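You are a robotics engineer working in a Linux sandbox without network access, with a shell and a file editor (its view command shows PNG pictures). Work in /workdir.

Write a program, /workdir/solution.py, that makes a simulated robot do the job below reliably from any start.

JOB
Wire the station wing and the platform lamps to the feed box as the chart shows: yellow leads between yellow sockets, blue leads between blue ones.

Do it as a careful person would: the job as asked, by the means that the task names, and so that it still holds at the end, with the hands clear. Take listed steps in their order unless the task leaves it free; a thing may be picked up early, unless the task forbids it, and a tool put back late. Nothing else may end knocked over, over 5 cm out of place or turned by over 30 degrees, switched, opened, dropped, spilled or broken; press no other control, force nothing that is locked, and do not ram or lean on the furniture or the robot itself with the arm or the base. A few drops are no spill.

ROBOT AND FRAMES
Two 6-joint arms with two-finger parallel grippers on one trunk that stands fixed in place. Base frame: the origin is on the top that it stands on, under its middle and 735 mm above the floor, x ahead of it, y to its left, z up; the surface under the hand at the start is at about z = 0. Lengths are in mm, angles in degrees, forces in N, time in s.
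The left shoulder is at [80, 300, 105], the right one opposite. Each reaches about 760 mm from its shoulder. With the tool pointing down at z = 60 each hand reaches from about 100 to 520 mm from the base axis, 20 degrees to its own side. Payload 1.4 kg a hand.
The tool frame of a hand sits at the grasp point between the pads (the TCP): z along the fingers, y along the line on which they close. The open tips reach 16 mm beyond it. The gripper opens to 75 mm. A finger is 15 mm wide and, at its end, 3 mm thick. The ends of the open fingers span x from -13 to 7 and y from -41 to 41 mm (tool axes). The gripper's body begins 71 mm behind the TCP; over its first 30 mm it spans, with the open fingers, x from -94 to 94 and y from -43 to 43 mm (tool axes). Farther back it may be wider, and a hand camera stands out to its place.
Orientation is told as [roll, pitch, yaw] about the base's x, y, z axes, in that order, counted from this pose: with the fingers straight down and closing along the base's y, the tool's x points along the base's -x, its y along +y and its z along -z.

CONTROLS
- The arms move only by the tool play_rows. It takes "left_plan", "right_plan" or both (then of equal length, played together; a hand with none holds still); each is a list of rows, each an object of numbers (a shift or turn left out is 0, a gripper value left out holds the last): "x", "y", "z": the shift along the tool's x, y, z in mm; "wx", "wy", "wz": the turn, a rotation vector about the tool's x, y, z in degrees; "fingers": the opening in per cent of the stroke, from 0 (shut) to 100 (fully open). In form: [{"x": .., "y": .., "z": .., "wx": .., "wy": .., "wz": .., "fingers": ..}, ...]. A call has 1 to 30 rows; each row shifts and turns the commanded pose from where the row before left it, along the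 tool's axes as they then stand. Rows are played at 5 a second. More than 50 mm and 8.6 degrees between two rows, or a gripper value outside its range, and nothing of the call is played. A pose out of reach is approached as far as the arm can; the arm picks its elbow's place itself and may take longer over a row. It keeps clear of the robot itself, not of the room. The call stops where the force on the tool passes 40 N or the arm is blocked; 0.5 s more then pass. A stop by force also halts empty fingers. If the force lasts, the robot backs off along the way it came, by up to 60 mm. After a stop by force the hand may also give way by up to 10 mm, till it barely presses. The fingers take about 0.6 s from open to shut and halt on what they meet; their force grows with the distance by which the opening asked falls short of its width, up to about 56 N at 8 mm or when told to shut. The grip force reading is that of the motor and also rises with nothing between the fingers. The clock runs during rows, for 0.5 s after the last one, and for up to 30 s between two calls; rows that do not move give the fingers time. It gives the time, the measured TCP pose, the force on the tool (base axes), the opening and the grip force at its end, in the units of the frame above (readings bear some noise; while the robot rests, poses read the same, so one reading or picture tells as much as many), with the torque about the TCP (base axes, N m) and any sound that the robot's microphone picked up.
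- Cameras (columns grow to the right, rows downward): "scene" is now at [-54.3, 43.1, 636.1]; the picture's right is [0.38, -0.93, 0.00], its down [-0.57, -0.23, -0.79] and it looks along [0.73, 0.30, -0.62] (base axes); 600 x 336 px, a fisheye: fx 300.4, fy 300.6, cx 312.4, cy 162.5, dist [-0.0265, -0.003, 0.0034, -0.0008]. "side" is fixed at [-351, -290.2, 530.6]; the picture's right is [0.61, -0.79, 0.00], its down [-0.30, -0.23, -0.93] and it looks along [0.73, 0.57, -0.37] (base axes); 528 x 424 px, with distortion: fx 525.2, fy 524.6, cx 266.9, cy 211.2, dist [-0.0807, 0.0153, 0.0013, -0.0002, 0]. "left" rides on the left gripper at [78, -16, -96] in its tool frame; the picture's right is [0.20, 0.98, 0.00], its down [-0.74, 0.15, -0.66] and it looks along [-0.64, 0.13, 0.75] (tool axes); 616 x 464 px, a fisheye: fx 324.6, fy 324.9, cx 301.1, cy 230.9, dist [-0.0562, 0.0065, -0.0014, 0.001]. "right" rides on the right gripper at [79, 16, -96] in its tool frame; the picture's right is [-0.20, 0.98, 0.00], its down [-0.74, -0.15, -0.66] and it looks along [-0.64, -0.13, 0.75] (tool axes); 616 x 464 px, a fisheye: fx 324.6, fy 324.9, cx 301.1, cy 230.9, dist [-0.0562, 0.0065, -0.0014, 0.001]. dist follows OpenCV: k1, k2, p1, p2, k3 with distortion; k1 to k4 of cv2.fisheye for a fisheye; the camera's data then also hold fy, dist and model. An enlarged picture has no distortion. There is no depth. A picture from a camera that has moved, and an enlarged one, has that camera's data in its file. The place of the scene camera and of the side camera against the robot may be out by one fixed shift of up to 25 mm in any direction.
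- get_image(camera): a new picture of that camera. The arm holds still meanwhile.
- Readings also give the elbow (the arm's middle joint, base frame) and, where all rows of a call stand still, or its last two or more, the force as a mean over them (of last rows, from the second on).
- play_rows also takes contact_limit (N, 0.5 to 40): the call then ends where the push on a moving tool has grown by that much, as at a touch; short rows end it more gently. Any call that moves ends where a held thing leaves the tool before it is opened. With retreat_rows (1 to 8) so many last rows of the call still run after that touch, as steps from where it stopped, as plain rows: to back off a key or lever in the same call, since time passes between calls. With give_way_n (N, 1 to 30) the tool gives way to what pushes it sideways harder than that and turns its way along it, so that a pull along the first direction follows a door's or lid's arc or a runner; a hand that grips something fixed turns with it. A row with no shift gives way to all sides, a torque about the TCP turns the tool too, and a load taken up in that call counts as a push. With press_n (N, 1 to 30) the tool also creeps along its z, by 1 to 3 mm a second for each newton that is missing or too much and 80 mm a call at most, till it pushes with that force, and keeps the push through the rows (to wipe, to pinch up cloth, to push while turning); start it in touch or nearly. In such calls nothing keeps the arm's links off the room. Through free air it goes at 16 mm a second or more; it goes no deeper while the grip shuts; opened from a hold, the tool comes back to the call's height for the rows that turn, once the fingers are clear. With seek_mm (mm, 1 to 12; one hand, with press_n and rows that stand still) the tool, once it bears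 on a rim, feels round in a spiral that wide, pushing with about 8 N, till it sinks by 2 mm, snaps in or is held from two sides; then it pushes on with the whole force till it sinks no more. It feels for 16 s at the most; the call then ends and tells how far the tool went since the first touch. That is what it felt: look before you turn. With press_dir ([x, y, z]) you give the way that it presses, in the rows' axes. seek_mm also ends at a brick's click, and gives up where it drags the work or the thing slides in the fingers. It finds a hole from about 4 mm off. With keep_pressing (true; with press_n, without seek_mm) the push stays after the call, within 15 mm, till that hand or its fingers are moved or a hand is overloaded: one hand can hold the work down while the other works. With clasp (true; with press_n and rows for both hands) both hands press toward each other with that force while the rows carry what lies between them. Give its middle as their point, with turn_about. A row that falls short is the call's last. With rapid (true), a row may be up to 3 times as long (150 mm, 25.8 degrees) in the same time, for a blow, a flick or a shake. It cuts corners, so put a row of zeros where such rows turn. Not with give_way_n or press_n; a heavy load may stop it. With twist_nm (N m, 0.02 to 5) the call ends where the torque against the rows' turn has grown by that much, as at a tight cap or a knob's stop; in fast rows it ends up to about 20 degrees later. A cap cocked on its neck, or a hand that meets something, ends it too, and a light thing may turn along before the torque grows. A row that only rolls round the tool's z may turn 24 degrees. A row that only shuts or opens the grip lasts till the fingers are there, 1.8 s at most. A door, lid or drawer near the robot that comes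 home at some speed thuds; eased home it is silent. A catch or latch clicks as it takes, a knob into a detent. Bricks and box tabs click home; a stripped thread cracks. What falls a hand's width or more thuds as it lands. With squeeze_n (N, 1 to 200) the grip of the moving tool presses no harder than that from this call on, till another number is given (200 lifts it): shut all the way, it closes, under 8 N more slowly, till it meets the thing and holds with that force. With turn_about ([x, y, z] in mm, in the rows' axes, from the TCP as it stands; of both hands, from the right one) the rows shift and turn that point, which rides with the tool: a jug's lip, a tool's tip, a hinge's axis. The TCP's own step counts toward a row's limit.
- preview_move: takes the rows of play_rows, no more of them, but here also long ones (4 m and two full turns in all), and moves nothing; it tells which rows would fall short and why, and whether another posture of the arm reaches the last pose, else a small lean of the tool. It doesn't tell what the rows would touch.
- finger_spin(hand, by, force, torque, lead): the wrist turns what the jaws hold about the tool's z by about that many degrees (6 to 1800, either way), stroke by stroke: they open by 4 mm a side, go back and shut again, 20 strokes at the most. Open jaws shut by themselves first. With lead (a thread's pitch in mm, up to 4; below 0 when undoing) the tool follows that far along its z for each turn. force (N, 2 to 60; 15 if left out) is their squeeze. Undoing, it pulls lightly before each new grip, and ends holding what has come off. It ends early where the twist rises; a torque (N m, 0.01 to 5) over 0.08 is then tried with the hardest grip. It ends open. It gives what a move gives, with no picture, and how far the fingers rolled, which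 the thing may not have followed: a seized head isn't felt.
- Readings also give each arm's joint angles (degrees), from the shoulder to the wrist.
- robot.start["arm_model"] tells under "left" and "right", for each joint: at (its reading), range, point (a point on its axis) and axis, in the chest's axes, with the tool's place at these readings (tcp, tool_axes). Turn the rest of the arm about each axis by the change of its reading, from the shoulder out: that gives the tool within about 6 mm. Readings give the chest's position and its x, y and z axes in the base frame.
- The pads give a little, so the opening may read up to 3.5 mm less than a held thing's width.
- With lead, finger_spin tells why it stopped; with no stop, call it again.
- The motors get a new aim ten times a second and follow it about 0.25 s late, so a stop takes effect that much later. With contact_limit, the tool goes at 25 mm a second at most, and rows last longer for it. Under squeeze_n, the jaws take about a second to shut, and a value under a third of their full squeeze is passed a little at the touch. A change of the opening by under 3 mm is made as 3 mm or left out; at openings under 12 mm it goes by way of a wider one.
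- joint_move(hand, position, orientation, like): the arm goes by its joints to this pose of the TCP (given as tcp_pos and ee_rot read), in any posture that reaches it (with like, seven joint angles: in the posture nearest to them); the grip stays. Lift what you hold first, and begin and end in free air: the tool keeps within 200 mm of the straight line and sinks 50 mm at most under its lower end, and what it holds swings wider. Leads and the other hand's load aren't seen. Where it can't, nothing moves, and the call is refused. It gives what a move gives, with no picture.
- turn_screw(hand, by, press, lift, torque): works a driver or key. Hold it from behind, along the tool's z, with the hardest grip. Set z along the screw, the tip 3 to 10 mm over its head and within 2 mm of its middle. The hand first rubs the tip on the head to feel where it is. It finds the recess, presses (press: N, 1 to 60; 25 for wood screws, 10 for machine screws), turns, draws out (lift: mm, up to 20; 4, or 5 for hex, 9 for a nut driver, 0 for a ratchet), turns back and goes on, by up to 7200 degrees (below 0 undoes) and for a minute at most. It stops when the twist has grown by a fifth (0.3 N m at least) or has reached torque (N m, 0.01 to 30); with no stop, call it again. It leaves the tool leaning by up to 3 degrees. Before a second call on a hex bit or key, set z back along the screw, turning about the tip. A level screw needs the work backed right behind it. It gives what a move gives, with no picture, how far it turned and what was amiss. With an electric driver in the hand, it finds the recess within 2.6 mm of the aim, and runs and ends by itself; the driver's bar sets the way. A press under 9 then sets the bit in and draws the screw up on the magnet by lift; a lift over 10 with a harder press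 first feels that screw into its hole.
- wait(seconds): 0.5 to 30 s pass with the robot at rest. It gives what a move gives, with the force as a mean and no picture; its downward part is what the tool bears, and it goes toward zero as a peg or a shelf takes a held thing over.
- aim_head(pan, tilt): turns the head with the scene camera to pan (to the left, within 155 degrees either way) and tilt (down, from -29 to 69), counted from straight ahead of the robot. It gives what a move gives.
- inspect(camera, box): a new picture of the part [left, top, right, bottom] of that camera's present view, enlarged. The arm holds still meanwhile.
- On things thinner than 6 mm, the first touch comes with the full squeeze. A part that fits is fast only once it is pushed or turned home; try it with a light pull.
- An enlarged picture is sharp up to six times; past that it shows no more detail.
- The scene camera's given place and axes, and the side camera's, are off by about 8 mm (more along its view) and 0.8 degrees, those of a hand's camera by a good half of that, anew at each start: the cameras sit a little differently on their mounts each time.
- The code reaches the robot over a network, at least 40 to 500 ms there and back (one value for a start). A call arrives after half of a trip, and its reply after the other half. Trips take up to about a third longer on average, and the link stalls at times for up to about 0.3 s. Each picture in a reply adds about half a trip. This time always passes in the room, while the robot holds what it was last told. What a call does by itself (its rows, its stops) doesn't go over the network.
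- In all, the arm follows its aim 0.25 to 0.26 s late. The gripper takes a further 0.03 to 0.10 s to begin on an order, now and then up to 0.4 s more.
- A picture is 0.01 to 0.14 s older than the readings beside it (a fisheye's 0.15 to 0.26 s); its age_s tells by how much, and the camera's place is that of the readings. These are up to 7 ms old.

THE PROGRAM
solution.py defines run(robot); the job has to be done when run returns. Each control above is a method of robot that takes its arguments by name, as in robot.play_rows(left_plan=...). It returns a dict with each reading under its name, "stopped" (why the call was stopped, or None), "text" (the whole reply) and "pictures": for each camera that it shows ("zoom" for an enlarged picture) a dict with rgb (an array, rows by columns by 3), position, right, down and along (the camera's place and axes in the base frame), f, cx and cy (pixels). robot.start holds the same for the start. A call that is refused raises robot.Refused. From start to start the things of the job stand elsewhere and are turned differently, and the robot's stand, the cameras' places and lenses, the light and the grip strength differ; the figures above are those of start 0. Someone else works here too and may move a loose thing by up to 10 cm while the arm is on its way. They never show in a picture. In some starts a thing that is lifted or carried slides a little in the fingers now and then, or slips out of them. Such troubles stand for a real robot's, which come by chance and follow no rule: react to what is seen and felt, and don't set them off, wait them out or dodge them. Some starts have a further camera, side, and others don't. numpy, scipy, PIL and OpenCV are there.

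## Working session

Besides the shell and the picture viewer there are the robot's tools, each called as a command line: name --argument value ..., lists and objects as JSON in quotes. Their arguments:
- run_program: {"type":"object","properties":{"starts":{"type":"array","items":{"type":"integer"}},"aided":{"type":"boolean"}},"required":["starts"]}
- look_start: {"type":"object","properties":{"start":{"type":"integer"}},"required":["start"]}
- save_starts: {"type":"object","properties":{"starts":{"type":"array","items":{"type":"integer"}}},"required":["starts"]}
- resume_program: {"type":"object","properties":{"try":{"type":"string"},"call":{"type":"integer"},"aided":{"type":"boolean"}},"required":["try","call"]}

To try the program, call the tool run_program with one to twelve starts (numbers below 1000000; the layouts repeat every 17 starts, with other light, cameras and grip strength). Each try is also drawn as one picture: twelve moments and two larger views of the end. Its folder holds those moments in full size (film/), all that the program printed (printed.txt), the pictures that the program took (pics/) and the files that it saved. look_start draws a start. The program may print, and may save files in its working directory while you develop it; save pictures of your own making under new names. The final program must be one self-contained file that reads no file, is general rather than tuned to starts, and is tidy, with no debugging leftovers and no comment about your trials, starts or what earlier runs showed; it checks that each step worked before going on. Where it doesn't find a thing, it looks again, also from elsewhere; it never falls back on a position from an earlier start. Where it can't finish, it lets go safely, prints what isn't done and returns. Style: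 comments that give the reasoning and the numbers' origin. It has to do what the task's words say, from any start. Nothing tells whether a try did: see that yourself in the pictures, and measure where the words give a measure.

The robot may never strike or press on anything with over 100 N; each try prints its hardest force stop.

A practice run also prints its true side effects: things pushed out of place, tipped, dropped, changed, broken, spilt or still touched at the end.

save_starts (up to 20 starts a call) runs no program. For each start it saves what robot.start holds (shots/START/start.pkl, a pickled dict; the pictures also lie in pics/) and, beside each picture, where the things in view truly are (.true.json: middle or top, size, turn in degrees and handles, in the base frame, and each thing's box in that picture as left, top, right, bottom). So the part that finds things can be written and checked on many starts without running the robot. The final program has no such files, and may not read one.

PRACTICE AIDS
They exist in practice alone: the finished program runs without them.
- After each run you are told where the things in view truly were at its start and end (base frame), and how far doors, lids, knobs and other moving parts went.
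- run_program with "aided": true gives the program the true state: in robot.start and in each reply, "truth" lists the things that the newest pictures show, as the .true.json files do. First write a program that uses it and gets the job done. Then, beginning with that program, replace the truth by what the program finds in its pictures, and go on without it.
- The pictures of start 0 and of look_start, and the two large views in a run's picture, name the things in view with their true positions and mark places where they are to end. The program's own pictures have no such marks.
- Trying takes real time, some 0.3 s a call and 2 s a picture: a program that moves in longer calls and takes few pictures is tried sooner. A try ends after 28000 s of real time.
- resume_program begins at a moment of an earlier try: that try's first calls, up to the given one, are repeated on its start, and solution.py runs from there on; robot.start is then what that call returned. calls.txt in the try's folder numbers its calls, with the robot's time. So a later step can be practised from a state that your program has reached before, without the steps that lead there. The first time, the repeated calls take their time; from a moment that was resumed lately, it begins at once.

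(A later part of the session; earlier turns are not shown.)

View /workdir/v/a.png

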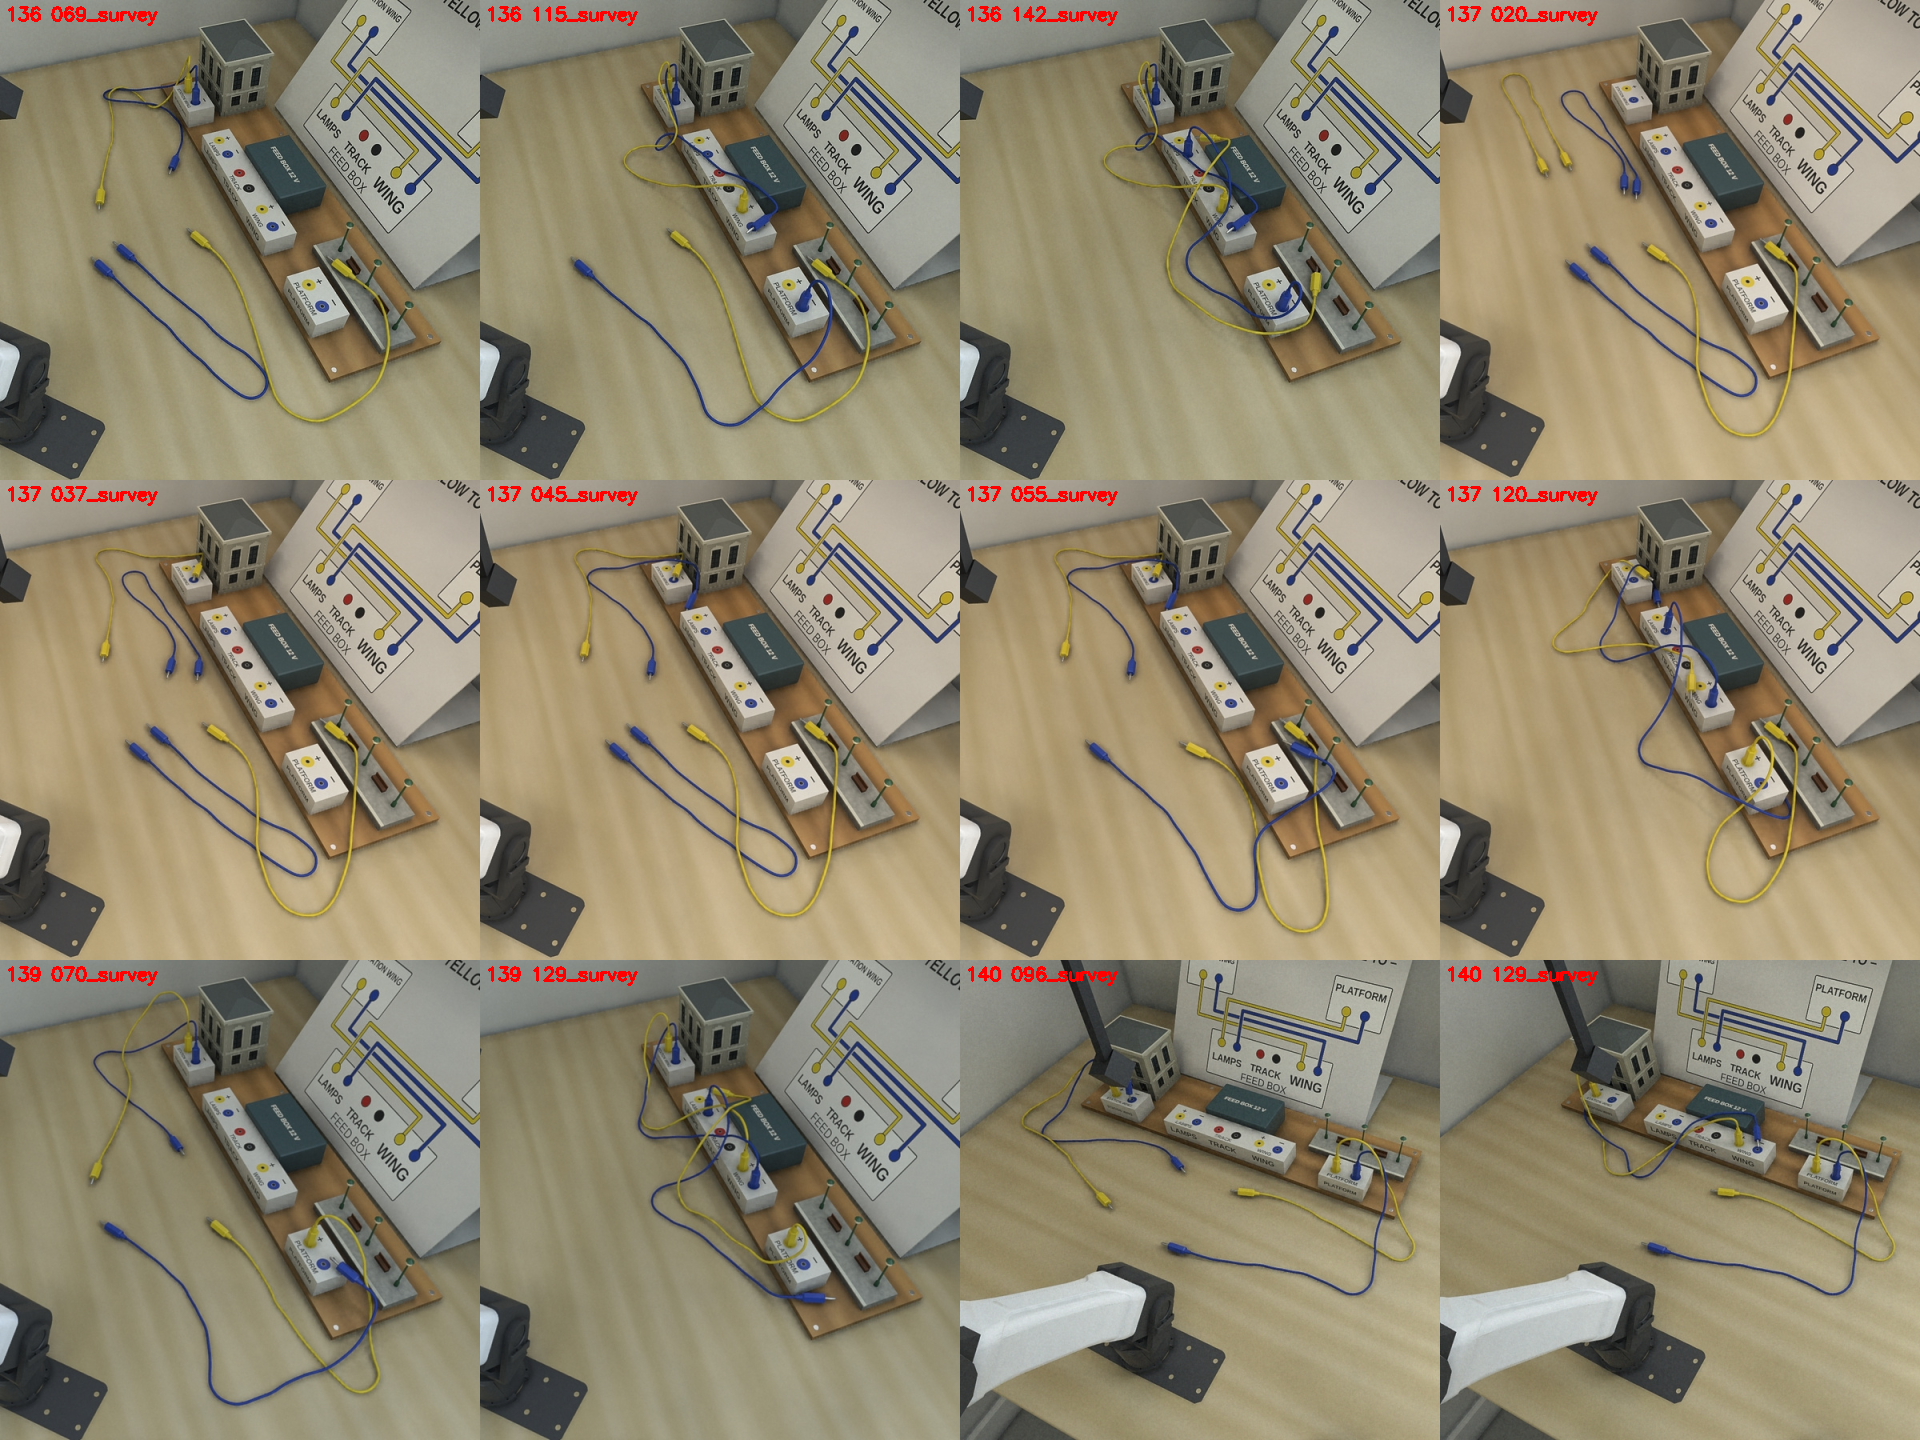

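```bash
cd /workdir && wc -c src/*.py && cat src/p8_job.py
```

```text
  4908 src/devlib.py
  4832 src/p1_geometry.py
 10839 src/p2_board.py
 11767 src/p3_arm.py
  7260 src/p4_plug.py
 10273 src/p5_hand.py
  4775 src/p6_survey.py
 29410 src/p7_work.py
 13630 src/p8_job.py
  5231 src/track.py
  3918 src/x1.py
  1141 src/x10.py
   559 src/x11.py
   139 src/x12.py
   902 src/x13.py
  1197 src/x2.py
   735 src/x3.py
  1703 src/x4.py
  3354 src/x5.py
  2346 src/x6.py
   501 src/x7.py
  2281 src/x8.py
   790 src/x9.py
   871 src/x_common.py
  1191 src/x_drop.py
  1397 src/x_help.py
    11 src/x_limit.py
  2721 src/x_resume.py
128682 total


# ---------------------------------------------------------------- the job

CHART = (("STATION WING", "WING"), ("PLATFORM", "LAMPS"))
# Ever wider searches for plugs: how far the parked arm swings, in case that it hides one,
# the least mark that counts, in case that cords lie across one, and the levels that one may have fallen on.
SEARCHES = ((0, 1.35, LEVELS[:1]), (-40, 1.35, LEVELS), (25, 1.15, LEVELS[:1]), (0, 0.95, LEVELS))


def gap(a, b):
    """How unlike two poses of a plug are, in mm; a degree counts as half of one."""
    return (np.linalg.norm(apply(a, MIDDLE) - apply(b, MIDDLE))
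            + abs(wrapped(heading_of(a[:3, 0]) - heading_of(b[:3, 0]))) / 2)


class End:
    """One end of a lead, and the socket that it is meant for."""

    def __init__(self, plug, pair, colour):
        self.plug, self.seen = plug, True  # where its plug was last seen lying, and whether that was just now
        self.pair, self.socket = pair, socket_place(pair, colour)
        self.depth = None  # how deep the hand left it in the socket; 0 if the hand got there but cannot tell
        self.stands = False  # whether it is seen to be there
        self.tries, self.nudges, self.pushes = 0, 0, 0  # how often it was gone for, nudged free and pushed once more
        self.failed = []  # the grips that came to nothing

    @property
    def done(self):
        return self.stands and self.depth > HOME

    @property
    def at_feed_box(self):
        return abs(self.socket[1]) < STRIP

    @property
    def hemmed_in(self):
        """Whether its plug lies so near the board that the fingers could not get it once cords hang there."""
        x, y, _ = apply(self.plug, MIDDLE)
        return x > -64 and abs(y) < END


class Lead:
    def __init__(self, colour, plugs, pairs):
        """Seen along the plugs, the left one goes to the left socket; the other way round,
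        the cord would twist into a loop over the sockets."""
        plugs = plugs if apply(inverse(plugs[0]), plugs[1][:3, 3])[1] < 0 else plugs[::-1]
        self.colour, self.handled = colour, False
        self.ends = [End(plug, pair, colour) for plug, pair in zip(plugs, sorted(pairs, key=PAIRS.get, reverse=True))]

    @property
    def loose(self):
        return [end for end in self.ends if not end.stands]

    @property
    def anchor(self):
        """Where its cord is fast, if anywhere."""
        return next((end.socket for end in self.ends if end.stands), None)

    def unlikeness(self, plugs):
        """How unlikely it is that its loose plugs now lie there (None: are not seen). A lead that the hand has
        left alone lies as before, or was shifted as a whole; the square root lets one plug go far."""
        before = [end.plug for end in self.loose]
        cost = sum(15 if new is None else np.sqrt(gap(new, old)) * (0.5 if self.handled else 1)
                   for new, old in zip(plugs, before))
        if len(plugs) == 2 and plugs[0] is not None and plugs[1] is not None:
            cost = min(cost, 7 + 2 * np.sqrt(gap(plugs[0] @ inverse(before[0]) @ before[1], plugs[1])))
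        return cost


def pair_up(colour, plugs):
    """The two leads of a colour. A lead is laid out doubled, with its plugs side by side.
    The one whose cord lies farther left goes to the station, which is on the left."""
    def apart(a, b):
        return min(gap(a @ pose(place=(0, side, 0)), b) for side in (-40, 40))

    order = min(permutations(plugs, 4), key=lambda p: apart(*p[:2]) + apart(*p[2:]))
    couples = sorted((order[:2], order[2:]), key=lambda couple: -apply(couple[0], (-150, 0, 0))[1])
    return [Lead(colour, couple, pairs) for couple, pairs in zip(couples, CHART)]


class Job:
    def __init__(self, robot):
        self.robot, self.arm, self.survey = robot, Arm(robot), Survey(robot)
        self.hand = self.picker = None
        self.leads = []
        self.missed = []  # the poses at which the hand found no plug to hold

    def park_right_hand(self):
        """The right hand has no part in the job; it goes up and back, clear of the cords."""
        start = self.robot.start
        roll, pitch, yaw = start["right_ee_rot"]
        tool = pose(turn(yaw * EZ) @ turn(pitch * EY) @ turn(roll * EX) @ DOWN, start["right_tcp_pos"])
        step = inverse(tool) @ pose(turn(-30 * EY) @ DOWN, (310, -300, 300))
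        count = int(max(np.linalg.norm(step[:3, 3]) / 30, np.linalg.norm(turn_of(step)) / 6)) + 1
        self.robot.play_rows(right_plan=rows_for(step, count))

    def prepare(self):
        self.park_right_hand()
        q = self.arm.q
        self.arm.sweep([np.r_[q[0], PARKED[1:]], PARKED])
        if not self.survey.find_board():
            raise Trouble("the board was not found")
        say('board', self.survey.board[:3, 3], heading_of(self.survey.board[:3, 0]))
        self.hand = Hand(self.robot, self.arm, self.survey.board)
        self.picker = Picker(self.hand)
        if not self.hand.calibrate():
            raise Trouble("the hand's camera did not find the board")

    def ends(self):
        return [(lead, end) for lead in self.leads for end in lead.ends]

    def lying(self):
        return [(lead, end) for lead, end in self.ends() if end.seen and not end.stands]

    def loose_plugs(self, colour, count, least, levels):
        """The poses of up to `count` lying plugs. A place loses credit each time that nothing was got there."""
        marked = [(mark - 0.15 * sum(gap(plug, other) < 12 for other in self.missed), plug) for level in levels
                  for plug, mark in self.survey.plugs(colour, count + (1 if least > 1.3 else 4), level, self.hand.taken)]
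        plugs = []
        for mark, plug in sorted(marked, key=lambda pair: -pair[0]):
            if mark > least and all(np.linalg.norm(apply(plug, MIDDLE) - apply(other, MIDDLE)) > 11 for other in plugs):
                plugs.append(plug)
        return plugs[:count]

    def look(self, swing, least, levels):
        """Sees which plugs stand in their sockets, finds the loose ones anew and tells each to its lead."""
        parked = PARKED + (swing, 0, 0, 0, 0, 0)
        if not self.hand.travel(parked):
            self.arm.grip(75)  # in case that a cord has caught on the fingers
            self.hand.travel(parked)
        self.survey.look()
        for lead, end in self.ends():
            end.stands = end.depth is not None and self.survey.filled(end.socket, lead.colour) > (0.2 if end.depth else 0.55)
        self.hand.taken = [end.socket for _, end in self.ends() if end.stands]
        for colour in OUTSIDE:
            leads = [lead for lead in self.leads if lead.colour == colour]
            loose = [end for lead in leads for end in lead.loose]
            if not leads:
                plugs = self.loose_plugs(colour, 4, least, levels)
                self.leads += pair_up(colour, plugs) if len(plugs) == 4 else []
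            elif loose:
                plugs, first = self.loose_plugs(colour, len(loose), least, levels), len(leads[0].loose)
                order = min(permutations(plugs + [None] * (len(loose) - len(plugs))),
                            key=lambda p: leads[0].unlikeness(p[:first]) + leads[1].unlikeness(p[first:]))
                for end, plug in zip(loose, order):
                    end.seen = plug is not None
                    end.plug = plug if end.seen else end.plug
                    say_if(not end.seen, 'NOTE unseen', colour, end.pair)
                for lead in leads:
                    lead.handled &= not all(end.seen for end in lead.loose)

    def obstacles(self, end):
        return self.hand.obstacles(end.plug, [other.plug for _, other in self.lying() if other is not end])

    def turn_of_hand(self, end):
        """The heading that the hand should have at this end's socket. A plug's cord arches to the hand's side,
        along the feed box, and would come down on the other pair's sockets. So the pair that is filled first
        gets a hand turned by 40 degrees, which lays its cords to the front: the one that the arm can reach so."""
        wish = 40 * np.sign(heading_of(-self.hand.foot()))
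        return wish if end.at_feed_box and wish * end.socket[1] < 0 else 0

    def turn_at_feed_box(self, end):
        """The feed box comes last, and each of its pairs is filled from the middle outwards."""
        return 300 + 120 * (self.turn_of_hand(end) == 0) + 1.5 * abs(end.socket[1])

    def rank(self, lead, end):
        """The order of the ends. Those for the station and the platform come first, the lead nearest the board
        first, while no cords hang there; and so does any plug that has to be got away from the board."""
        if not end.at_feed_box or end.hemmed_in:
            return -0.6 * max(other.plug[0, 3] for other in lead.loose)
        return self.turn_at_feed_box(end)

    def choose(self):
        """The next step, if there is one."""
        for lead, end in self.ends():
            if end.stands and not end.done and end.pushes < 2:
                return partial(self.seat, lead, end)
        best = (np.inf, None)
        for lead, end in sorted(self.lying(), key=lambda pair: self.rank(*pair)):
            cost = self.rank(lead, end) + 12 * end.tries ** 2
            if end.tries < 12 and cost < best[0]:
                effort, grip, leeway = self.picker.best_grip(end.plug, lead.colour, self.obstacles(end), self.survey.top, end.failed)
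                say('    option', lead.colour, end.pair, apply(end.plug, MIDDLE).round(0), round(heading_of(end.plug[:3, 0])), round(cost), np.round(effort), grip, round(leeway, 1))
                cost += min(effort, 200) / 5
                if grip is not None and cost < best[0]:
                    best = (cost, partial(self.plug_in, lead, end, grip, leeway))
        return best[1]

    def make_room(self, end, leeway):
        """Nudges this end's plug or a neighbour, if that gives the fingers more room; tells whether it did."""
        def leeway_after(moved, way):
            plugs = {other: shifted(other.plug, -way * (other is moved) * EX) for _, other in self.lying()}
            plug = plugs.pop(end)
            obstacles = self.hand.obstacles(plug, plugs.values())
            return max(self.picker.leeway(plug, hold(tilt), obstacles) for tilt in TILTS)

        options = [(min(leeway_after(other, way), 9) - way / 20, lead, other, way) for lead, other in self.lying()
                   if np.linalg.norm((other.plug - end.plug)[:3, 3]) < 50 and level_of(other.plug) == 0
                   for way in (6, 9, 12, 15, 20)]
        after, lead, other, way = max(options, key=lambda option: option[0], default=(-99, None, None, 0))
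        if after > leeway + 1:
            lead.handled = True
            end.nudges += 1
            self.picker.nudge(other.plug, lead.colour, way, self.obstacles(other))
        return after > leeway + 1

    def plug_in(self, lead, end, grip, leeway):
        say('PLUG', lead.colour, end.pair, apply(end.plug, MIDDLE).round(0), round(heading_of(end.plug[:3, 0])), grip, round(leeway, 1), self.arm.reply['t'])
        end.tries += 1
        lead.handled = True
        try:
            # After three nudges, every other try is a grip, however tight.
            if leeway < 2.5 and (end.nudges < 3 or end.tries % 2) and self.make_room(end, leeway):
                return
            self.picker.grasp(end.plug, lead.colour, grip)
        except Trouble:
            end.failed.append(grip)
            self.missed.append(end.plug)
            raise
        later = end.at_feed_box and end.hemmed_in and any(
            self.rank(*pair) < self.turn_at_feed_box(end) for pair in self.lying() if pair[1] is not end)
        if self.picker.make_ready(end.plug, lead.colour, grip, self.obstacles(end), self.survey.top, lead.anchor, end.socket, later):
            end.depth, end.pushes = 0, 0
            wish = self.turn_of_hand(end)
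            end.depth = Plugger(self.picker, end.socket, lead.colour).insert(wish, end.at_feed_box and not wish)
            self.hand.taken.append(end.socket)

    def seat(self, lead, end):
        end.pushes += 1
        # A plug that stands by itself is about half way in, if not more.
        end.depth = Plugger(self.picker, end.socket, lead.colour).seat(max(end.depth, 7))

    def undone(self):
        done = [(end.pair, lead.colour) for lead, end in self.ends() if end.done]
        return [f"{colour} at {pair}" for pairs in CHART for pair in pairs for colour in OUTSIDE if (pair, colour) not in done]

    def work(self):
        """Looks, takes a step and looks again, till all plugs are seen to stand or no search finds anything to do."""
        search = 0
        while search < len(SEARCHES):
            say_if(search, 'NOTE search', search)
            self.look(*SEARCHES[search])
            snapshot(self)  # DEV
            if not self.undone():
                break
            if self.arm.reply['t'] > LIMIT: break  # DEV
            step = self.choose()
            search = 0 if step else search + 1
            try:
                if step:
                    step()
            except (Trouble, self.robot.Refused) as trouble:
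                say('TROUBLE', trouble)
                self.picker.put_back()


def run(robot):
    job = Job(robot)
    try:
        job.prepare()
        job.work()
    except (Trouble, robot.Refused) as trouble:
        print("Stopped:", trouble)
    say('FINAL', [(end.pair[:1] + lead.colour[0], round(float(end.depth or 0), 1)) for lead, end in job.ends()])
    print("Not plugged in: " + ", ".join(job.undone()) if job.undone() else "All eight plugs are home.")
```

```bash
cd /workdir && cat src/p7_work.py
```

```text
# ---------------------------------------------------------------- picking up and putting down
# A plug lies flat but goes in upright, so the hand must turn by 90 degrees with it. It holds the
# plug leaning back as far as its body allows, and then stands 56 degrees from upright at the socket.

TILT = 34.0
TILTS = (TILT, 25, 15, 5, -5, -15, -25)
FAR_TILT = -38  # reaches 60 mm farther, but the camera all but lies on the table
OPEN = 22.0   # 4.5 mm of play beside a plug, and clear of its neighbour 34 mm away
HOVER = 16.0  # the fingertips then pass 5 mm over a lying plug
DRAW = 35.0   # as much cord as has to lie straight to pass between the fingers


def hold(tilt=TILT, reverse=False, shy=0.0):
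    """A lying plug's pose in the tool's frame when the open fingertips touch the table on both sides of it.
    Its pin points to the camera's side unless `reverse`. At full tilt the fingers end 5 mm short of
    its shoulder: the pads then hold 16 mm of the body, which keeps it from pivoting under the push.
    To get past a neighbour, the hand can shy away from one side by some mm, and lean twice as many degrees."""
    axes = turn(-tilt * EY) @ turn((180 - 2 * shy) * EX)
    lowest = max(-axes[:, 2] @ corner for corner in product((7, -8), (-OPEN / 2, OPEN / 2), [16]))
    middle = axes @ (0.24 * tilt - 1.9, shy, AXIS_HEIGHT - lowest)
    axes = axes @ turn(180 * reverse * EZ)
    return pose(axes, middle - axes @ MIDDLE)


def around(plug):
    return apply(plug, [(PIN + 3, 0, 0), (-40, 0, 0), (-13, 15, 0), (-13, -15, 0)])


class Picker:
    """Gets a lying plug into the fingers at full tilt."""

    def __init__(self, hand):
        self.hand, self.arm, self.calibration = hand, hand.arm, hand.calibration
        self.held = None    # the pose of the plug in the fingers, in the tool's frame
        self.seen = None    # the same in the camera's frame, once it has been measured
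        self.origin = None  # the tool's pose where the fingers shut

    def leeway(self, plug, grip, obstacles, room=3.0):
        """How far the hand keeps off the obstacles with this grip; below 0 also where it cannot reach."""
        tool = flat(plug) @ inverse(grip)
        # Bent beyond 152 degrees, the elbow folds the hand against the arm's own foot.
        unfolded = 152 - self.calibration.joints(tool)[2]
        if min(self.hand.room(tool), unfolded) < room or self.hand.room(shifted(tool, HOVER * EZ)) < 0:
            return -99
        return clearance(tool, OPEN, obstacles)

    def best_grip(self, plug, colour, obstacles, top, failed=()):
        """The cost, the arguments for `hold` and the leeway of the easiest grip on this plug."""
        options = []
        for tilt, reverse in product((*TILTS, FAR_TILT), (False, True)):
            detour = 250 if tilt == FAR_TILT else 60 if reverse else 0 if tilt == TILT else 15
            detour += sum(30 for old in failed if abs(old[0] - tilt) < 15 and old[1] == reverse)
            for shy in (0, 2, -2):
                leeway = self.leeway(plug, hold(tilt, reverse, shy), obstacles)
                if leeway == -99 and not shy:
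                    break
                tool = flat(plug) @ inverse(hold(tilt, reverse, shy))
                risk = top.clutter(tool, plug, colour) + self.hand.stretch(self.calibration.joints(tool))
                options.append((detour + abs(tilt - 15) / 5 + 4 * abs(shy) + 6 * max(4 - leeway, 0) ** 1.5 + risk,
                                (tilt, reverse, shy), leeway))
        return min(options, default=(np.inf, None, -99))

    def free_place(self, plug, colour, grip, obstacles, top, anchor, socket):
        """The nearest pose to which the plug can be carried with this grip, and where it can be held at
        full tilt. `anchor` is where its cord is fast, if anywhere, and `socket` where it is to go."""
        tilt, reverse, _ = grip
        heading, foot, options = heading_of(plug[:3, 0]), self.hand.foot(), []
        for x, y, by in product(range(-290, -89, 20), range(-300, 301, 20), range(-180, 180, 10)):
            place = np.array([x, y, AXIS_HEIGHT])
            if anchor is None or np.linalg.norm(place - anchor) < 370:
                # The cord bends least if the plug swings about a point a finger's length behind it.
                swing = apply(plug, MIDDLE - 60 * EX) + (60 + DRAW / 2) * towards(heading + by)
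                # The arm works best from 220 to 420 mm out.
                awkward = max(abs(np.linalg.norm((place - foot)[:2]) - 320) - 100, 0)
                # If the plug then has to come back by 250 mm, its cord curls up under it and lands on the socket.
                astray = max(abs(y - socket[1]) - 220, 0)
                options.append((np.linalg.norm(place - swing) + abs(by) + 1.5 * awkward + 3 * astray, place, by))
        best = (np.inf, None)
        for cost, place, by in sorted(options, key=lambda option: option[0]):
            if cost > best[0]:
                break
            target = lying(place, heading + by)
            # After a reversed grip the hand has to let go, and the cord then undoes up to half of the turn.
            then = [(0, hold(15)), (-np.clip(by / 2, -40, 40), hold(15))] if reverse else [(0, hold())]
            needs = [(0, hold(tilt, reverse)), *then, (0, hold(tilt, reverse) @ pose(place=(DRAW, 0, -10)))]
            if all(self.leeway(lying(place, heading + by + more), need, obstacles, 6) > 7 for more, need in needs):
                tool = target @ inverse(hold())
                cost += top.clutter(tool, plug, colour, 10) + 8 * self.hand.stretch(self.calibration.joints(tool))
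                best = min(best, (cost, target), key=lambda b: b[0])
        if best[1] is None:
            raise Trouble("there is no free place to turn the plug at")
        return best[1]

    def go_over(self, tool, height, margin=40):
        """Travels to that height over this pose of the tool."""
        q = self.calibration.joints(tool)
        if self.hand.room(tool) < -5 or not self.hand.travel(self.hand.corrected(q, tool, shifted(tool, height * EZ)), margin):
            raise Trouble("the hand cannot get there")

    def see_lying(self, guesses, colour):
        """The pose of the plug that lies near one of these poses, as the hand's camera sees it."""
        camera = self.hand.camera()
        close = self.hand.enlarged(camera, np.concatenate([around(guess) for guess in guesses]))
        plug, merit, height = None, 0, apply(guesses[0], MIDDLE)[2]
        starts = [(0, 0, 0), *((*by, 0) for by in ((6, 0), (-6, 0), (0, 4), (0, -4))),
                  (0, 0, 14), (0, 0, -14), (12, 0, 0), (-12, 0, 0)]
        for roll, (along, aside, by), guess in product((0, 30), starts, guesses):
            start = lying(apply(guess, MIDDLE + (along, aside, 0)), heading_of(guess[:3, 0]) + by) @ pose(turn(roll * EX))
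            fit, share = fit_plug(close, camera, start, colour, (8, 5, 10, 5, 5, 4), self.hand.past_fingers)
            # A fit that floats over the table or sinks into it has most likely caught the wrong edges.
            share -= 0.02 * max(abs(apply(fit, MIDDLE)[2] - height) - 3, 0)
            if share > merit:
                plug, merit = fit, share
            if merit > 0.72:
                break
        say('  lying', merit and apply(plug, MIDDLE).round(1), merit and round(heading_of(plug[:3, 0])), merit and np.degrees(plug[2, :2]).round(0), round(merit, 2), (roll, along, aside, by))
        dump('lying', close, camera=camera, guesses=guesses, colour=colour, tool=self.hand.tool(), width=self.arm.width, fit=plug, share=merit)
        if merit < 0.3:
            raise Trouble("the plug is not clearly seen")
        return plug

    def find(self, plug, colour):
        """Looks for the plug from above; the head's camera may have had it some mm wrong, or it was moved."""
        wide, camera, _ = self.hand.look()
        middle, heading = apply(plug, MIDDLE), heading_of(plug[:3, 0])
        top = TopView([wide], self.hand.camera(), middle - 80, middle + 80, level_of(plug))
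        found = [apply(p, MIDDLE) for p, *_ in top.plugs(colour, 0.65) if abs(p[:3, 0] @ plug[:3, 0]) > 0.9]
        nearest = min(found, key=lambda place: np.linalg.norm(place - middle), default=middle)
        dump('find', wide, camera=camera, plug=plug, colour=colour)
        # Its twin lies 40 mm away.
        if np.linalg.norm(nearest - middle) > 18 + self.hand.stretch(self.arm.q):
            nearest = middle
        return self.see_lying([lying(nearest, heading), lying(middle, heading)], colour)

    def land(self, plug, colour, grip, width):
        """Sets the fingertips down on the table so that the plug lies at `grip` in the tool's frame.
        They hover, looking and correcting, till the slanting way down will pass on either side of
        the plug's widest line and end at the right point of its length."""
        arm, hand = self.arm, self.hand
        # Open fingers hide less of the plug, but if they shut on the way down they could pinch a hanging cord.
        arm.grip(60 if width else 0)
        self.go_over(flat(plug) @ inverse(grip), 52)
        plug = self.find(plug, colour)
        arm.grip(width)
        goal = arm.q
        for attempt in range(6):
            axes = flat(plug)[:3, :3]
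            up = axes @ (hand.rising(plug) @ axes * (HOVER, HOVER - AXIS_HEIGHT, HOVER))
            # The shoulder will also turn the hand on the way down, by up to 7 degrees.
            lean = self.calibration.tool(raised(self.calibration.joints(flat(plug) @ inverse(grip)), HOVER), 0)[:3, :3]
            wanted = pose(lean, apply(plug, MIDDLE) + up - lean @ apply(grip, MIDDLE))
            goal = hand.corrected(goal, hand.tool(), wanted, 1 if attempt < 2 else 0.7)
            if not hand.arrive(goal):
                raise Trouble("the hand met something over the plug")
            plug = self.see_lying([plug], colour)
            miss = apply(hand.tool() @ grip, MIDDLE) - apply(plug, MIDDLE) - up
            along, aside, _ = (miss - miss[2] * hand.rising(plug)) @ axes
            say('  hover', round(along, 1), round(aside, 1), round(miss[2], 1))
            if max(abs(along) - 0.5, abs(aside), abs(miss[2]) - 3.5) < 1.3 + 0.3 * attempt:
                # Pressed onto the table, leaning fingers would skid forward; so they come down by steps.
                for short in (3, 0, -2):
                    height = apply(hand.tool() @ grip, MIDDLE)[2] - apply(plug, MIDDLE)[2]
                    if height > 1.3:
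                        hand.sink(height - short)
                say('  landed', (apply(hand.tool() @ grip, MIDDLE) - apply(plug, MIDDLE)) @ flat(plug)[:3, :3], arm.reply['left_contact_force'])
                return plug
        raise Trouble("the fingers do not come to rest beside the plug")

    def nudge(self, plug, colour, way, obstacles):
        """Draws a plug so far away from the board with the shut fingers."""
        arm, hand, middle, skin = self.arm, self.hand, apply(plug, MIDDLE), skin_of([plug])
        # The tips, 6 mm thick, go down just behind the plug, or midway between its flat top and the box's face.
        behind = skin[np.abs(skin[:, 1] - middle[1]) < 9, 0].max() + 5
        tip = np.array([min(behind, (middle[0] + FRONT) / 2 + 2), middle[1], 0])
        tall = obstacles[obstacles[:, 2] > DECK + 4]
        tools = [pose(turn(-15 * EY) @ turn(heading * EZ) @ turn(-tilt * EY) @ turn(180 * EX), tip) @ pose(place=-16 * EZ)
                 for heading in (90, -90) for tilt in (0, 10, -10, 20, -20)]
        tool = max(tools, key=lambda t: min(hand.room(t), 8) + min(clearance(t, 0, tall), 3))
        say('  NUDGE', way, tip, [round(hand.room(t)) for t in tools], round(hand.room(tool)), round(clearance(tool, 0, tall), 1))
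        grip = inverse(tool) @ flat(plug)
        plug = self.land(plug, colour, grip, 0)
        # The soft wrist trails by some mm, so the readings have to tell when the stroke is done.
        goal, end = raised(arm.q, -6), apply(plug, MIDDLE)[0] - way + 6.4 + 3
        for _ in range(15):
            left = apply(hand.tool(), 16 * EZ)[0] - end
            say('  stroke', round(left, 1), apply(hand.tool(), 16 * EZ), arm.reply['left_contact_force'])
            if left < 1.5:
                break
            goal = hand.corrected(goal, hand.tool(), shifted(hand.tool(), -max(0.6 * left, 3) * EX))
            arm.sweep([goal], 1, 5)
        dump('nudged', hand.picture())
        self.lift()

    def lift(self):
        """Lifts the hand off the table: first with the shoulder alone, then up and away from the board."""
        self.hand.sink(-12)
        self.hand.shift(35 * EZ - 8 * EX)

    def shut(self, grip, colour):
        self.arm.grip(0)
        self.held, self.seen, self.origin = grip, None, self.hand.tool()
        say('  grip', self.arm.width, self.arm.reply['t'])
        self.lift()
        self.see_held(colour)

    def see_held(self, colour, close=None):
        """Measures how the plug sits in the fingers; it may have slid or turned since the last look."""
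        # The pads give, so the body's 11 to 13 mm read as 9.5 to 12.
        if self.arm.width < 7.5:
            self.held = None
            raise Trouble("the plug is not in the fingers")
        mount = self.calibration.mount()
        close = close or self.hand.enlarged(mount, around(self.held))

        def clear(points):
            return (np.abs(points[:, 1]) < 4) | (points @ (0.83, 0, 0.56) > 16)

        def fit(start, near, lowering=3):
            return fit_plug(close, mount, start, colour, (10, 8, 2, 4, 2, lowering), clear, near)

        def better(a, b):
            return b if b[1] > a[1] else a

        # Gloss on the plug can make it look smaller, and so farther off. Hence it counts as being where it was
        # last seen, unless that fits clearly worse; and a new fit is tried nearer to the camera as well.
        best = kept = (None, 0) if self.seen is None else fit(mount @ self.seen, True, 0.1)
        if kept[1] < 0.75:
            best = (self.held, 0)
            for lower, shift, roll, pivot in product((0, 4), (0, -4, 4, 9), (0, 30), (0, -7, 7, -15)):
                best = better(best, fit(self.held @ pose(turn(pivot * EY) @ turn(roll * EX), (shift, 0, -lower)), False))
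                if best[1] > 0.82:
                    break
            rough, sight = best[0], unit(apply(best[0], MIDDLE) - mount[:3, 3])
            for nearer, shift in product((4, 8), (0, -1, 1)):
                best = better(best, fit(shifted(rough, -nearer * sight) @ pose(place=shift * nearer / 8 * EX), True))
            best = best if best[1] > kept[1] + 0.1 else kept
        say('  held', best[1] and turn_of(inverse(hold()) @ best[0]).round(0), best[1] and (apply(inverse(hold()) @ best[0], MIDDLE) - MIDDLE).round(1), round(best[1], 2), self.arm.width, 'kept' if best is kept else 'new')
        dump('held', close, camera=mount, guess=self.held, colour=colour, width=self.arm.width, fit=best[0], share=best[1])
        if best[1] < 0.4:
            raise Trouble("the plug in the fingers is not clearly seen")
        self.held, self.seen = best[0], inverse(mount) @ best[0]

    def sits_well(self):
        """Whether the held plug's shoulder stands clear of the fingertips, with enough of its body between them.
        With the hand over 62 degrees from upright at the socket, its camera would touch the table."""
        along, _, up = apply(inverse(hold()) @ self.held, MIDDLE) - MIDDLE
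        return -4.5 < along < 5.5 and -5 < up < 4 and 42 < np.degrees(np.arccos(self.held[2, 0])) < 62 and self.arm.width < 13.2

    def put_down(self, tool, draw=DRAW):
        """Brings the hand down at this pose, till the fingertips bear on the table. On the way it draws the plug
        forward, low over the table: a cord that bent aside would get under a finger and tip the plug up."""
        behind = shifted(tool, -draw * flat(tool @ self.held)[:3, 0])
        self.go_over(behind, 30, 20)
        low = [raised(self.calibration.joints(place), 10) for place in (behind, tool)]
        self.arm.sweep(low, 3, 12)
        self.hand.arrive(low[1])
        self.hand.sink(13 + 3 * self.hand.give())  # 3 mm for the calibration's doubt, and 3 N

    def let_go(self):
        self.arm.release(OPEN)
        self.held = None
        self.lift()

    def put_back(self):
        """Ends a step that went wrong: whatever is in the fingers goes back to where it was taken from."""
        with suppress(Trouble):
            if self.held is not None:
                self.put_down(self.origin, 0)
        self.let_go()

    def pivot(self, target, colour, tilt):
        """Lays the plug down and leans the hand back to full tilt. The table keeps the plug level, so that
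        it turns between the lightly shut pads and its cord cannot pull it away."""
        arm = self.arm
        self.put_down(target @ inverse(hold(tilt)))
        # Where the hand stopped is where the table is; it aims under that, to keep in touch with 4 N.
        level = apply(self.hand.tool() @ hold(tilt), MIDDLE)[2]
        target = shifted(target, (level - AXIS_HEIGHT - 2 - 4 * self.hand.give()) * EZ)
        say('  down', level - AXIS_HEIGHT, arm.reply['left_contact_force'])
        arm.grip(0, squeeze_n=5)
        arm.follow([self.calibration.joints(target @ inverse(hold(t)))
                    for t in np.linspace(tilt, TILT + 1, int((TILT - tilt) / 3) + 2)[1:]])
        height = apply(self.hand.tool() @ hold(), MIDDLE)[2] - level
        say('  pivoted', difference(self.hand.tool(), target @ inverse(hold()))[:5], round(height, 1), arm.width, arm.reply['left_contact_force'])
        self.hand.sink(max(height, 0) + 3)  # the calibration is 3 mm out between postures that differ so much
        # For a moment the fingers are just loose, so that both they and the plug come down flat on the table.
        arm.release(16)
        self.hand.sink(5)
        self.shut(hold(), colour)

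    def grasp(self, plug, colour, grip):
        self.land(plug, colour, hold(*grip), OPEN)
        self.shut(hold(*grip[:2]), colour)

    def make_ready(self, plug, colour, grip, obstacles, top, anchor, socket, later):
        """Tells whether the plug that was grasped is now held as it must be. If it is meant for `later`, or was
        grasped the wrong way round, it is laid down instead where it will be easy to get."""
        tilt, reverse, _ = grip
        if tilt == TILT and not (reverse or later) and self.sits_well():
            return True
        target = self.free_place(plug, colour, grip, obstacles, top, anchor, socket)
        say('  CLEAR to' if later else '  TURN to' if reverse else '  REGRIP at', apply(target, MIDDLE).round(0), round(heading_of(target[:3, 0])))
        if reverse or later:
            self.put_down(target @ inverse(hold(tilt, reverse)))
            self.let_go()
            return False
        self.pivot(target, colour, tilt)
        if not self.sits_well():
            raise Trouble("the plug does not sit well in the fingers")
        return True


# ---------------------------------------------------------------- plugging in

HOME = 13.0  # a pin that is seen this deep, of its 14 mm, is home


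class Plugger:
    """Puts the held plug into a socket."""

    def __init__(self, picker, socket, colour):
        self.picker, self.hand, self.arm, self.calibration = picker, picker.hand, picker.arm, picker.calibration
        self.socket, self.colour = socket, colour
        self.camera = None  # the camera's pose at the last look
        self.tip = None     # and where the pin's tip was then, counted from the socket

    def upright(self, grip, wish=0):
        """The pose of a plug that is home in the socket, for a hand with this grip that heads as near
        to `wish` as its joints and the neighbouring plugs allow."""
        radial = heading_of(self.socket - self.hand.foot())
        neighbours = skin_of(standing(other) for other in self.hand.taken if (other != self.socket).any())

        def merit(heading):
            tool = standing(self.socket, heading) @ inverse(grip)
            return (min(self.hand.room(tool), 12) * 10 + min(clearance(tool, OPEN, neighbours), 8) * 10
                    - abs(heading - wish) * 0.6 - abs(heading - radial) * 0.5)

        return standing(self.socket, max(range(-45, 46, 5), key=merit))

    def see(self, camera):
        """Measures the camera's pose, which is near `camera`, and the place of the pin's tip. Plug and socket
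        are seen in the same picture, so that the arm's errors play no part."""
        to_tool = inverse(self.calibration.mount())
        points = np.r_[around(camera @ to_tool @ self.picker.held), [self.socket + (0, 12, -4), self.socket - (0, 12, 4)]]
        close, wide = self.hand.enlarged(camera, points), self.hand.picture()
        self.picker.see_held(self.colour, close)
        best = (camera, None, 0, 0)
        for drop in (0, 4, -4, 8):
            best = max(best, track_board([wide], shifted(camera, -drop * EZ)), key=lambda fit: fit[3])
            if best[2] > 0.7:
                break
        camera, _, share, count = track_board([close, wide], best[0], (5, 3, 3))
        say('  socket tip', (apply(camera @ self.picker.seen, PIN * EX) - self.socket).round(1), 'lean', -np.degrees((camera @ self.picker.seen)[:2, 0]).round(1), round(share, 2), count, self.arm.reply['left_contact_force'])
        dump('see', wide, camera=camera)
        if share < 0.4:
            raise Trouble("the socket is not clearly seen")
        self.camera, self.tip = camera, apply(camera @ self.picker.seen, PIN * EX) - self.socket

    def depth(self, before, likely):
        """How deep the pin is in the hole; as `before` if that cannot be seen. A snap tells that it is all but home."""
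        depth = before
        with suppress(Trouble):
            self.see(shifted(self.camera, -(PIN if self.arm.snapped else likely) * EZ - self.tip))
            # Within 12 mm of a socket, only its hole lets the pin go lower than the box's top.
            depth = -self.tip[2] * (np.linalg.norm(self.tip[:2]) < 12)
        return max(depth, 12 * self.arm.snapped)

    def aim(self, home):
        """Brings the pin's tip to 3.5 mm over where it would enter a plug at `home`."""
        hand, goal = self.hand, self.arm.q
        hole = home[:3, 3] - self.socket
        # On the way down the shoulder will lean the plug 2 degrees forward, so it starts leaning back.
        home = home @ pose(place=PIN * EX) @ pose(turn(2 * EY)) @ pose(place=-PIN * EX)
        wide, self.camera, _ = hand.look()
        dump('aim', wide, camera=self.camera)
        self.picker.see_held(self.colour)
        for attempt in range(8):
            if not self.picker.sits_well():
                raise Trouble("the plug has slid in the fingers")
            # The plug's roll about its own axis is of no account.
            axis = self.picker.held[:3, 0]
            up = unit(np.cross(axis, -EY))
            held = pose(np.c_[axis, np.cross(up, axis), up], self.picker.held[:3, 3])
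            wanted = shifted(home, PIN * EZ + (9 if attempt == 0 else 3.5) * hand.rising(home)) @ inverse(held)
            goal = hand.corrected(goal, self.camera @ inverse(self.calibration.mount()), wanted, 1 if attempt < 2 else 0.6)
            before = hand.camera()
            if not hand.arrive(goal, steeply=False):
                raise Trouble("the hand met something over the socket")
            self.see(hand.camera() @ inverse(before) @ self.camera)
            # The hole's funnel takes the pin from 2 mm off.
            if np.linalg.norm(self.tip - hole - self.tip[2] * hand.rising(home)) < 0.7 + 0.2 * attempt and self.tip[2] < 11:
                return
        raise Trouble("the pin does not come to rest over the socket")

    def push(self, force):
        """Presses down on the plug. 25 N would bend the soft wrist by 25 degrees, so each joint is commanded ahead
        of where it is by just its share of a straight downward force, and by its friction."""
        arm, board = self.arm, self.calibration.board()
        lead = lead_for(arm.q, apply(board, self.socket), -force * board[:3, 2])
        commands = np.linspace(arm.command, arm.q + lead + (0, LAG_UP[1], LAG_UP[2], -LAG_DOWN[3], 0, 0), 4)[1:]
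        played = arm.reaches(commands) and arm.play(commands, 2)
        say('  press', force, played, (arm.command - arm.q).round(1), (np.array(arm.reply['left_contact_force']) @ board[:3, :3]).round(1))
        return played

    def drive_home(self, depth, forces):
        """Presses with these forces in turn, till the plug is seen to be home; tells how deep it got."""
        first = inverse(tool_at(self.arm.q))
        for force in forces:
            if depth > HOME:
                break
            # If the hand has turned by 7 degrees, the plug is turning in the fingers.
            holding = self.push(force) and np.linalg.norm(turn_of(first @ tool_at(self.arm.q))) < 7
            if self.arm.snapped or depth > 11 or not holding or force == forces[-1]:
                depth = self.depth(depth, max(depth, 9))
            if not holding:
                break
        return depth

    def leave(self):
        """Lets go of the standing plug and draws the fingers straight back."""
        self.arm.release(OPEN)
        self.picker.held = None
        self.hand.shift(-45 * self.hand.tool()[:3, 2], 8)

    def approach(self, home, from_behind):
        """Brings the pin's tip to 36 mm over the box. Cords that hang in front of the socket would be pushed onto it
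        by a plug from the front; so it then passes over their arches, 100 mm high, and comes down behind them."""
        stops = [home[:3, 2] * -12 + height * EZ for height in (120, 85, 50)] if from_behind else [home[:3, 2] * 25 + 50 * EZ]
        way = [self.calibration.joints(shifted(home @ inverse(hold()), stop)) for stop in stops]
        if from_behind:
            way.insert(0, self.calibration.joints(shifted(home @ inverse(hold()), home[:3, 2] * 100 + 120 * EZ)))
        if not (self.hand.travel(way[0]) and self.arm.sweep(way)):
            raise Trouble("the way to the socket is blocked")

    def insert(self, wish, from_behind):
        """Puts the held plug into the socket and lets go of it; tells how deep it stands."""
        arm, hand, home = self.arm, self.hand, self.upright(hold(), wish)
        say('  SOCKET', self.socket[1], round(heading_of(-home[:3, 2])))
        self.approach(home, from_behind)
        aside = np.zeros(3)
        for _ in range(4):
            self.aim(shifted(home, aside))
            arm.snapped = False
            # The pin slides in freely for 4 mm; if it has not under 8 N, it stands on the rim.
            hand.sink(self.tip[2] + 5)
            self.push(8)
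            depth = self.depth(0, 5)
            # Beyond 22 N the wrist trails so far that the robot may take the arm to be blocked.
            depth = self.drive_home(depth, range(10, 23, 2) if depth > 2 else ())
            if depth > 4:
                self.leave()
                say('  INSERTED', arm.snapped, round(depth, 1), arm.reply['t'])
                return depth
            say('  MISSED', self.tip)
            aside = np.clip(aside - 0.3 * self.tip * (1, 1, 0), -1.5, 1.5)
            arm.ease()
            hand.shift(20 * EZ, 5)
        raise Trouble("the pin does not find the hole")

    def seat(self, depth):
        """Pushes home a plug that stands only so deep in the socket; tells how deep it then is, or None if none is there.
        A steeper grip halves the lever on the wrist, so that it can push harder."""
        arm, hand, picker = self.arm, self.hand, self.picker
        for steeper in (26, 21, 16, 10, 0):
            grip = hold() @ pose(place=MIDDLE + 2 * EX) @ pose(turn(steeper * EY)) @ pose(place=-MIDDLE - 2 * EX)
            tool = shifted(self.upright(grip), (PIN - depth) * EZ) @ inverse(grip)
            if hand.room(tool) > 6:
                break
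        say('  SEAT', self.socket[1], round(depth, 1), steeper, round(heading_of(tool[:3, 2])))
        arm.grip(OPEN)
        if not hand.travel(self.calibration.joints(shifted(tool, -60 * tool[:3, 2]))):
            raise Trouble("the way to the socket is blocked")
        goal, self.camera = arm.q, hand.look()[1]
        try:
            for back in (25, 0, 0, 0, 0):
                goal = hand.corrected(goal, self.camera @ inverse(self.calibration.mount()), shifted(tool, -back * tool[:3, 2]))
                if not hand.arrive(goal):
                    raise Trouble("the hand met something at the socket")
                wide, self.camera, _ = hand.look()
                dump('seat', wide, camera=self.camera)
                say('  seat', back, difference(self.camera @ inverse(self.calibration.mount()), tool).round(1))
                if np.linalg.norm((self.camera @ inverse(self.calibration.mount()) - tool)[:3, 3]) < 2:
                    break
            if arm.grip(0) < 7.5:
                return None
            say('  grip', arm.width)
            picker.held, picker.seen, self.tip, arm.snapped = grip, None, -depth * EZ, False
            depth = max(depth, self.drive_home(depth, (6, 10, 14, 17, 20, 23, 26, 29, 32, 35)))
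        finally:
            self.leave()
        say('  SEATED', arm.snapped, round(depth, 1), arm.reply['t'])
        return depth
```

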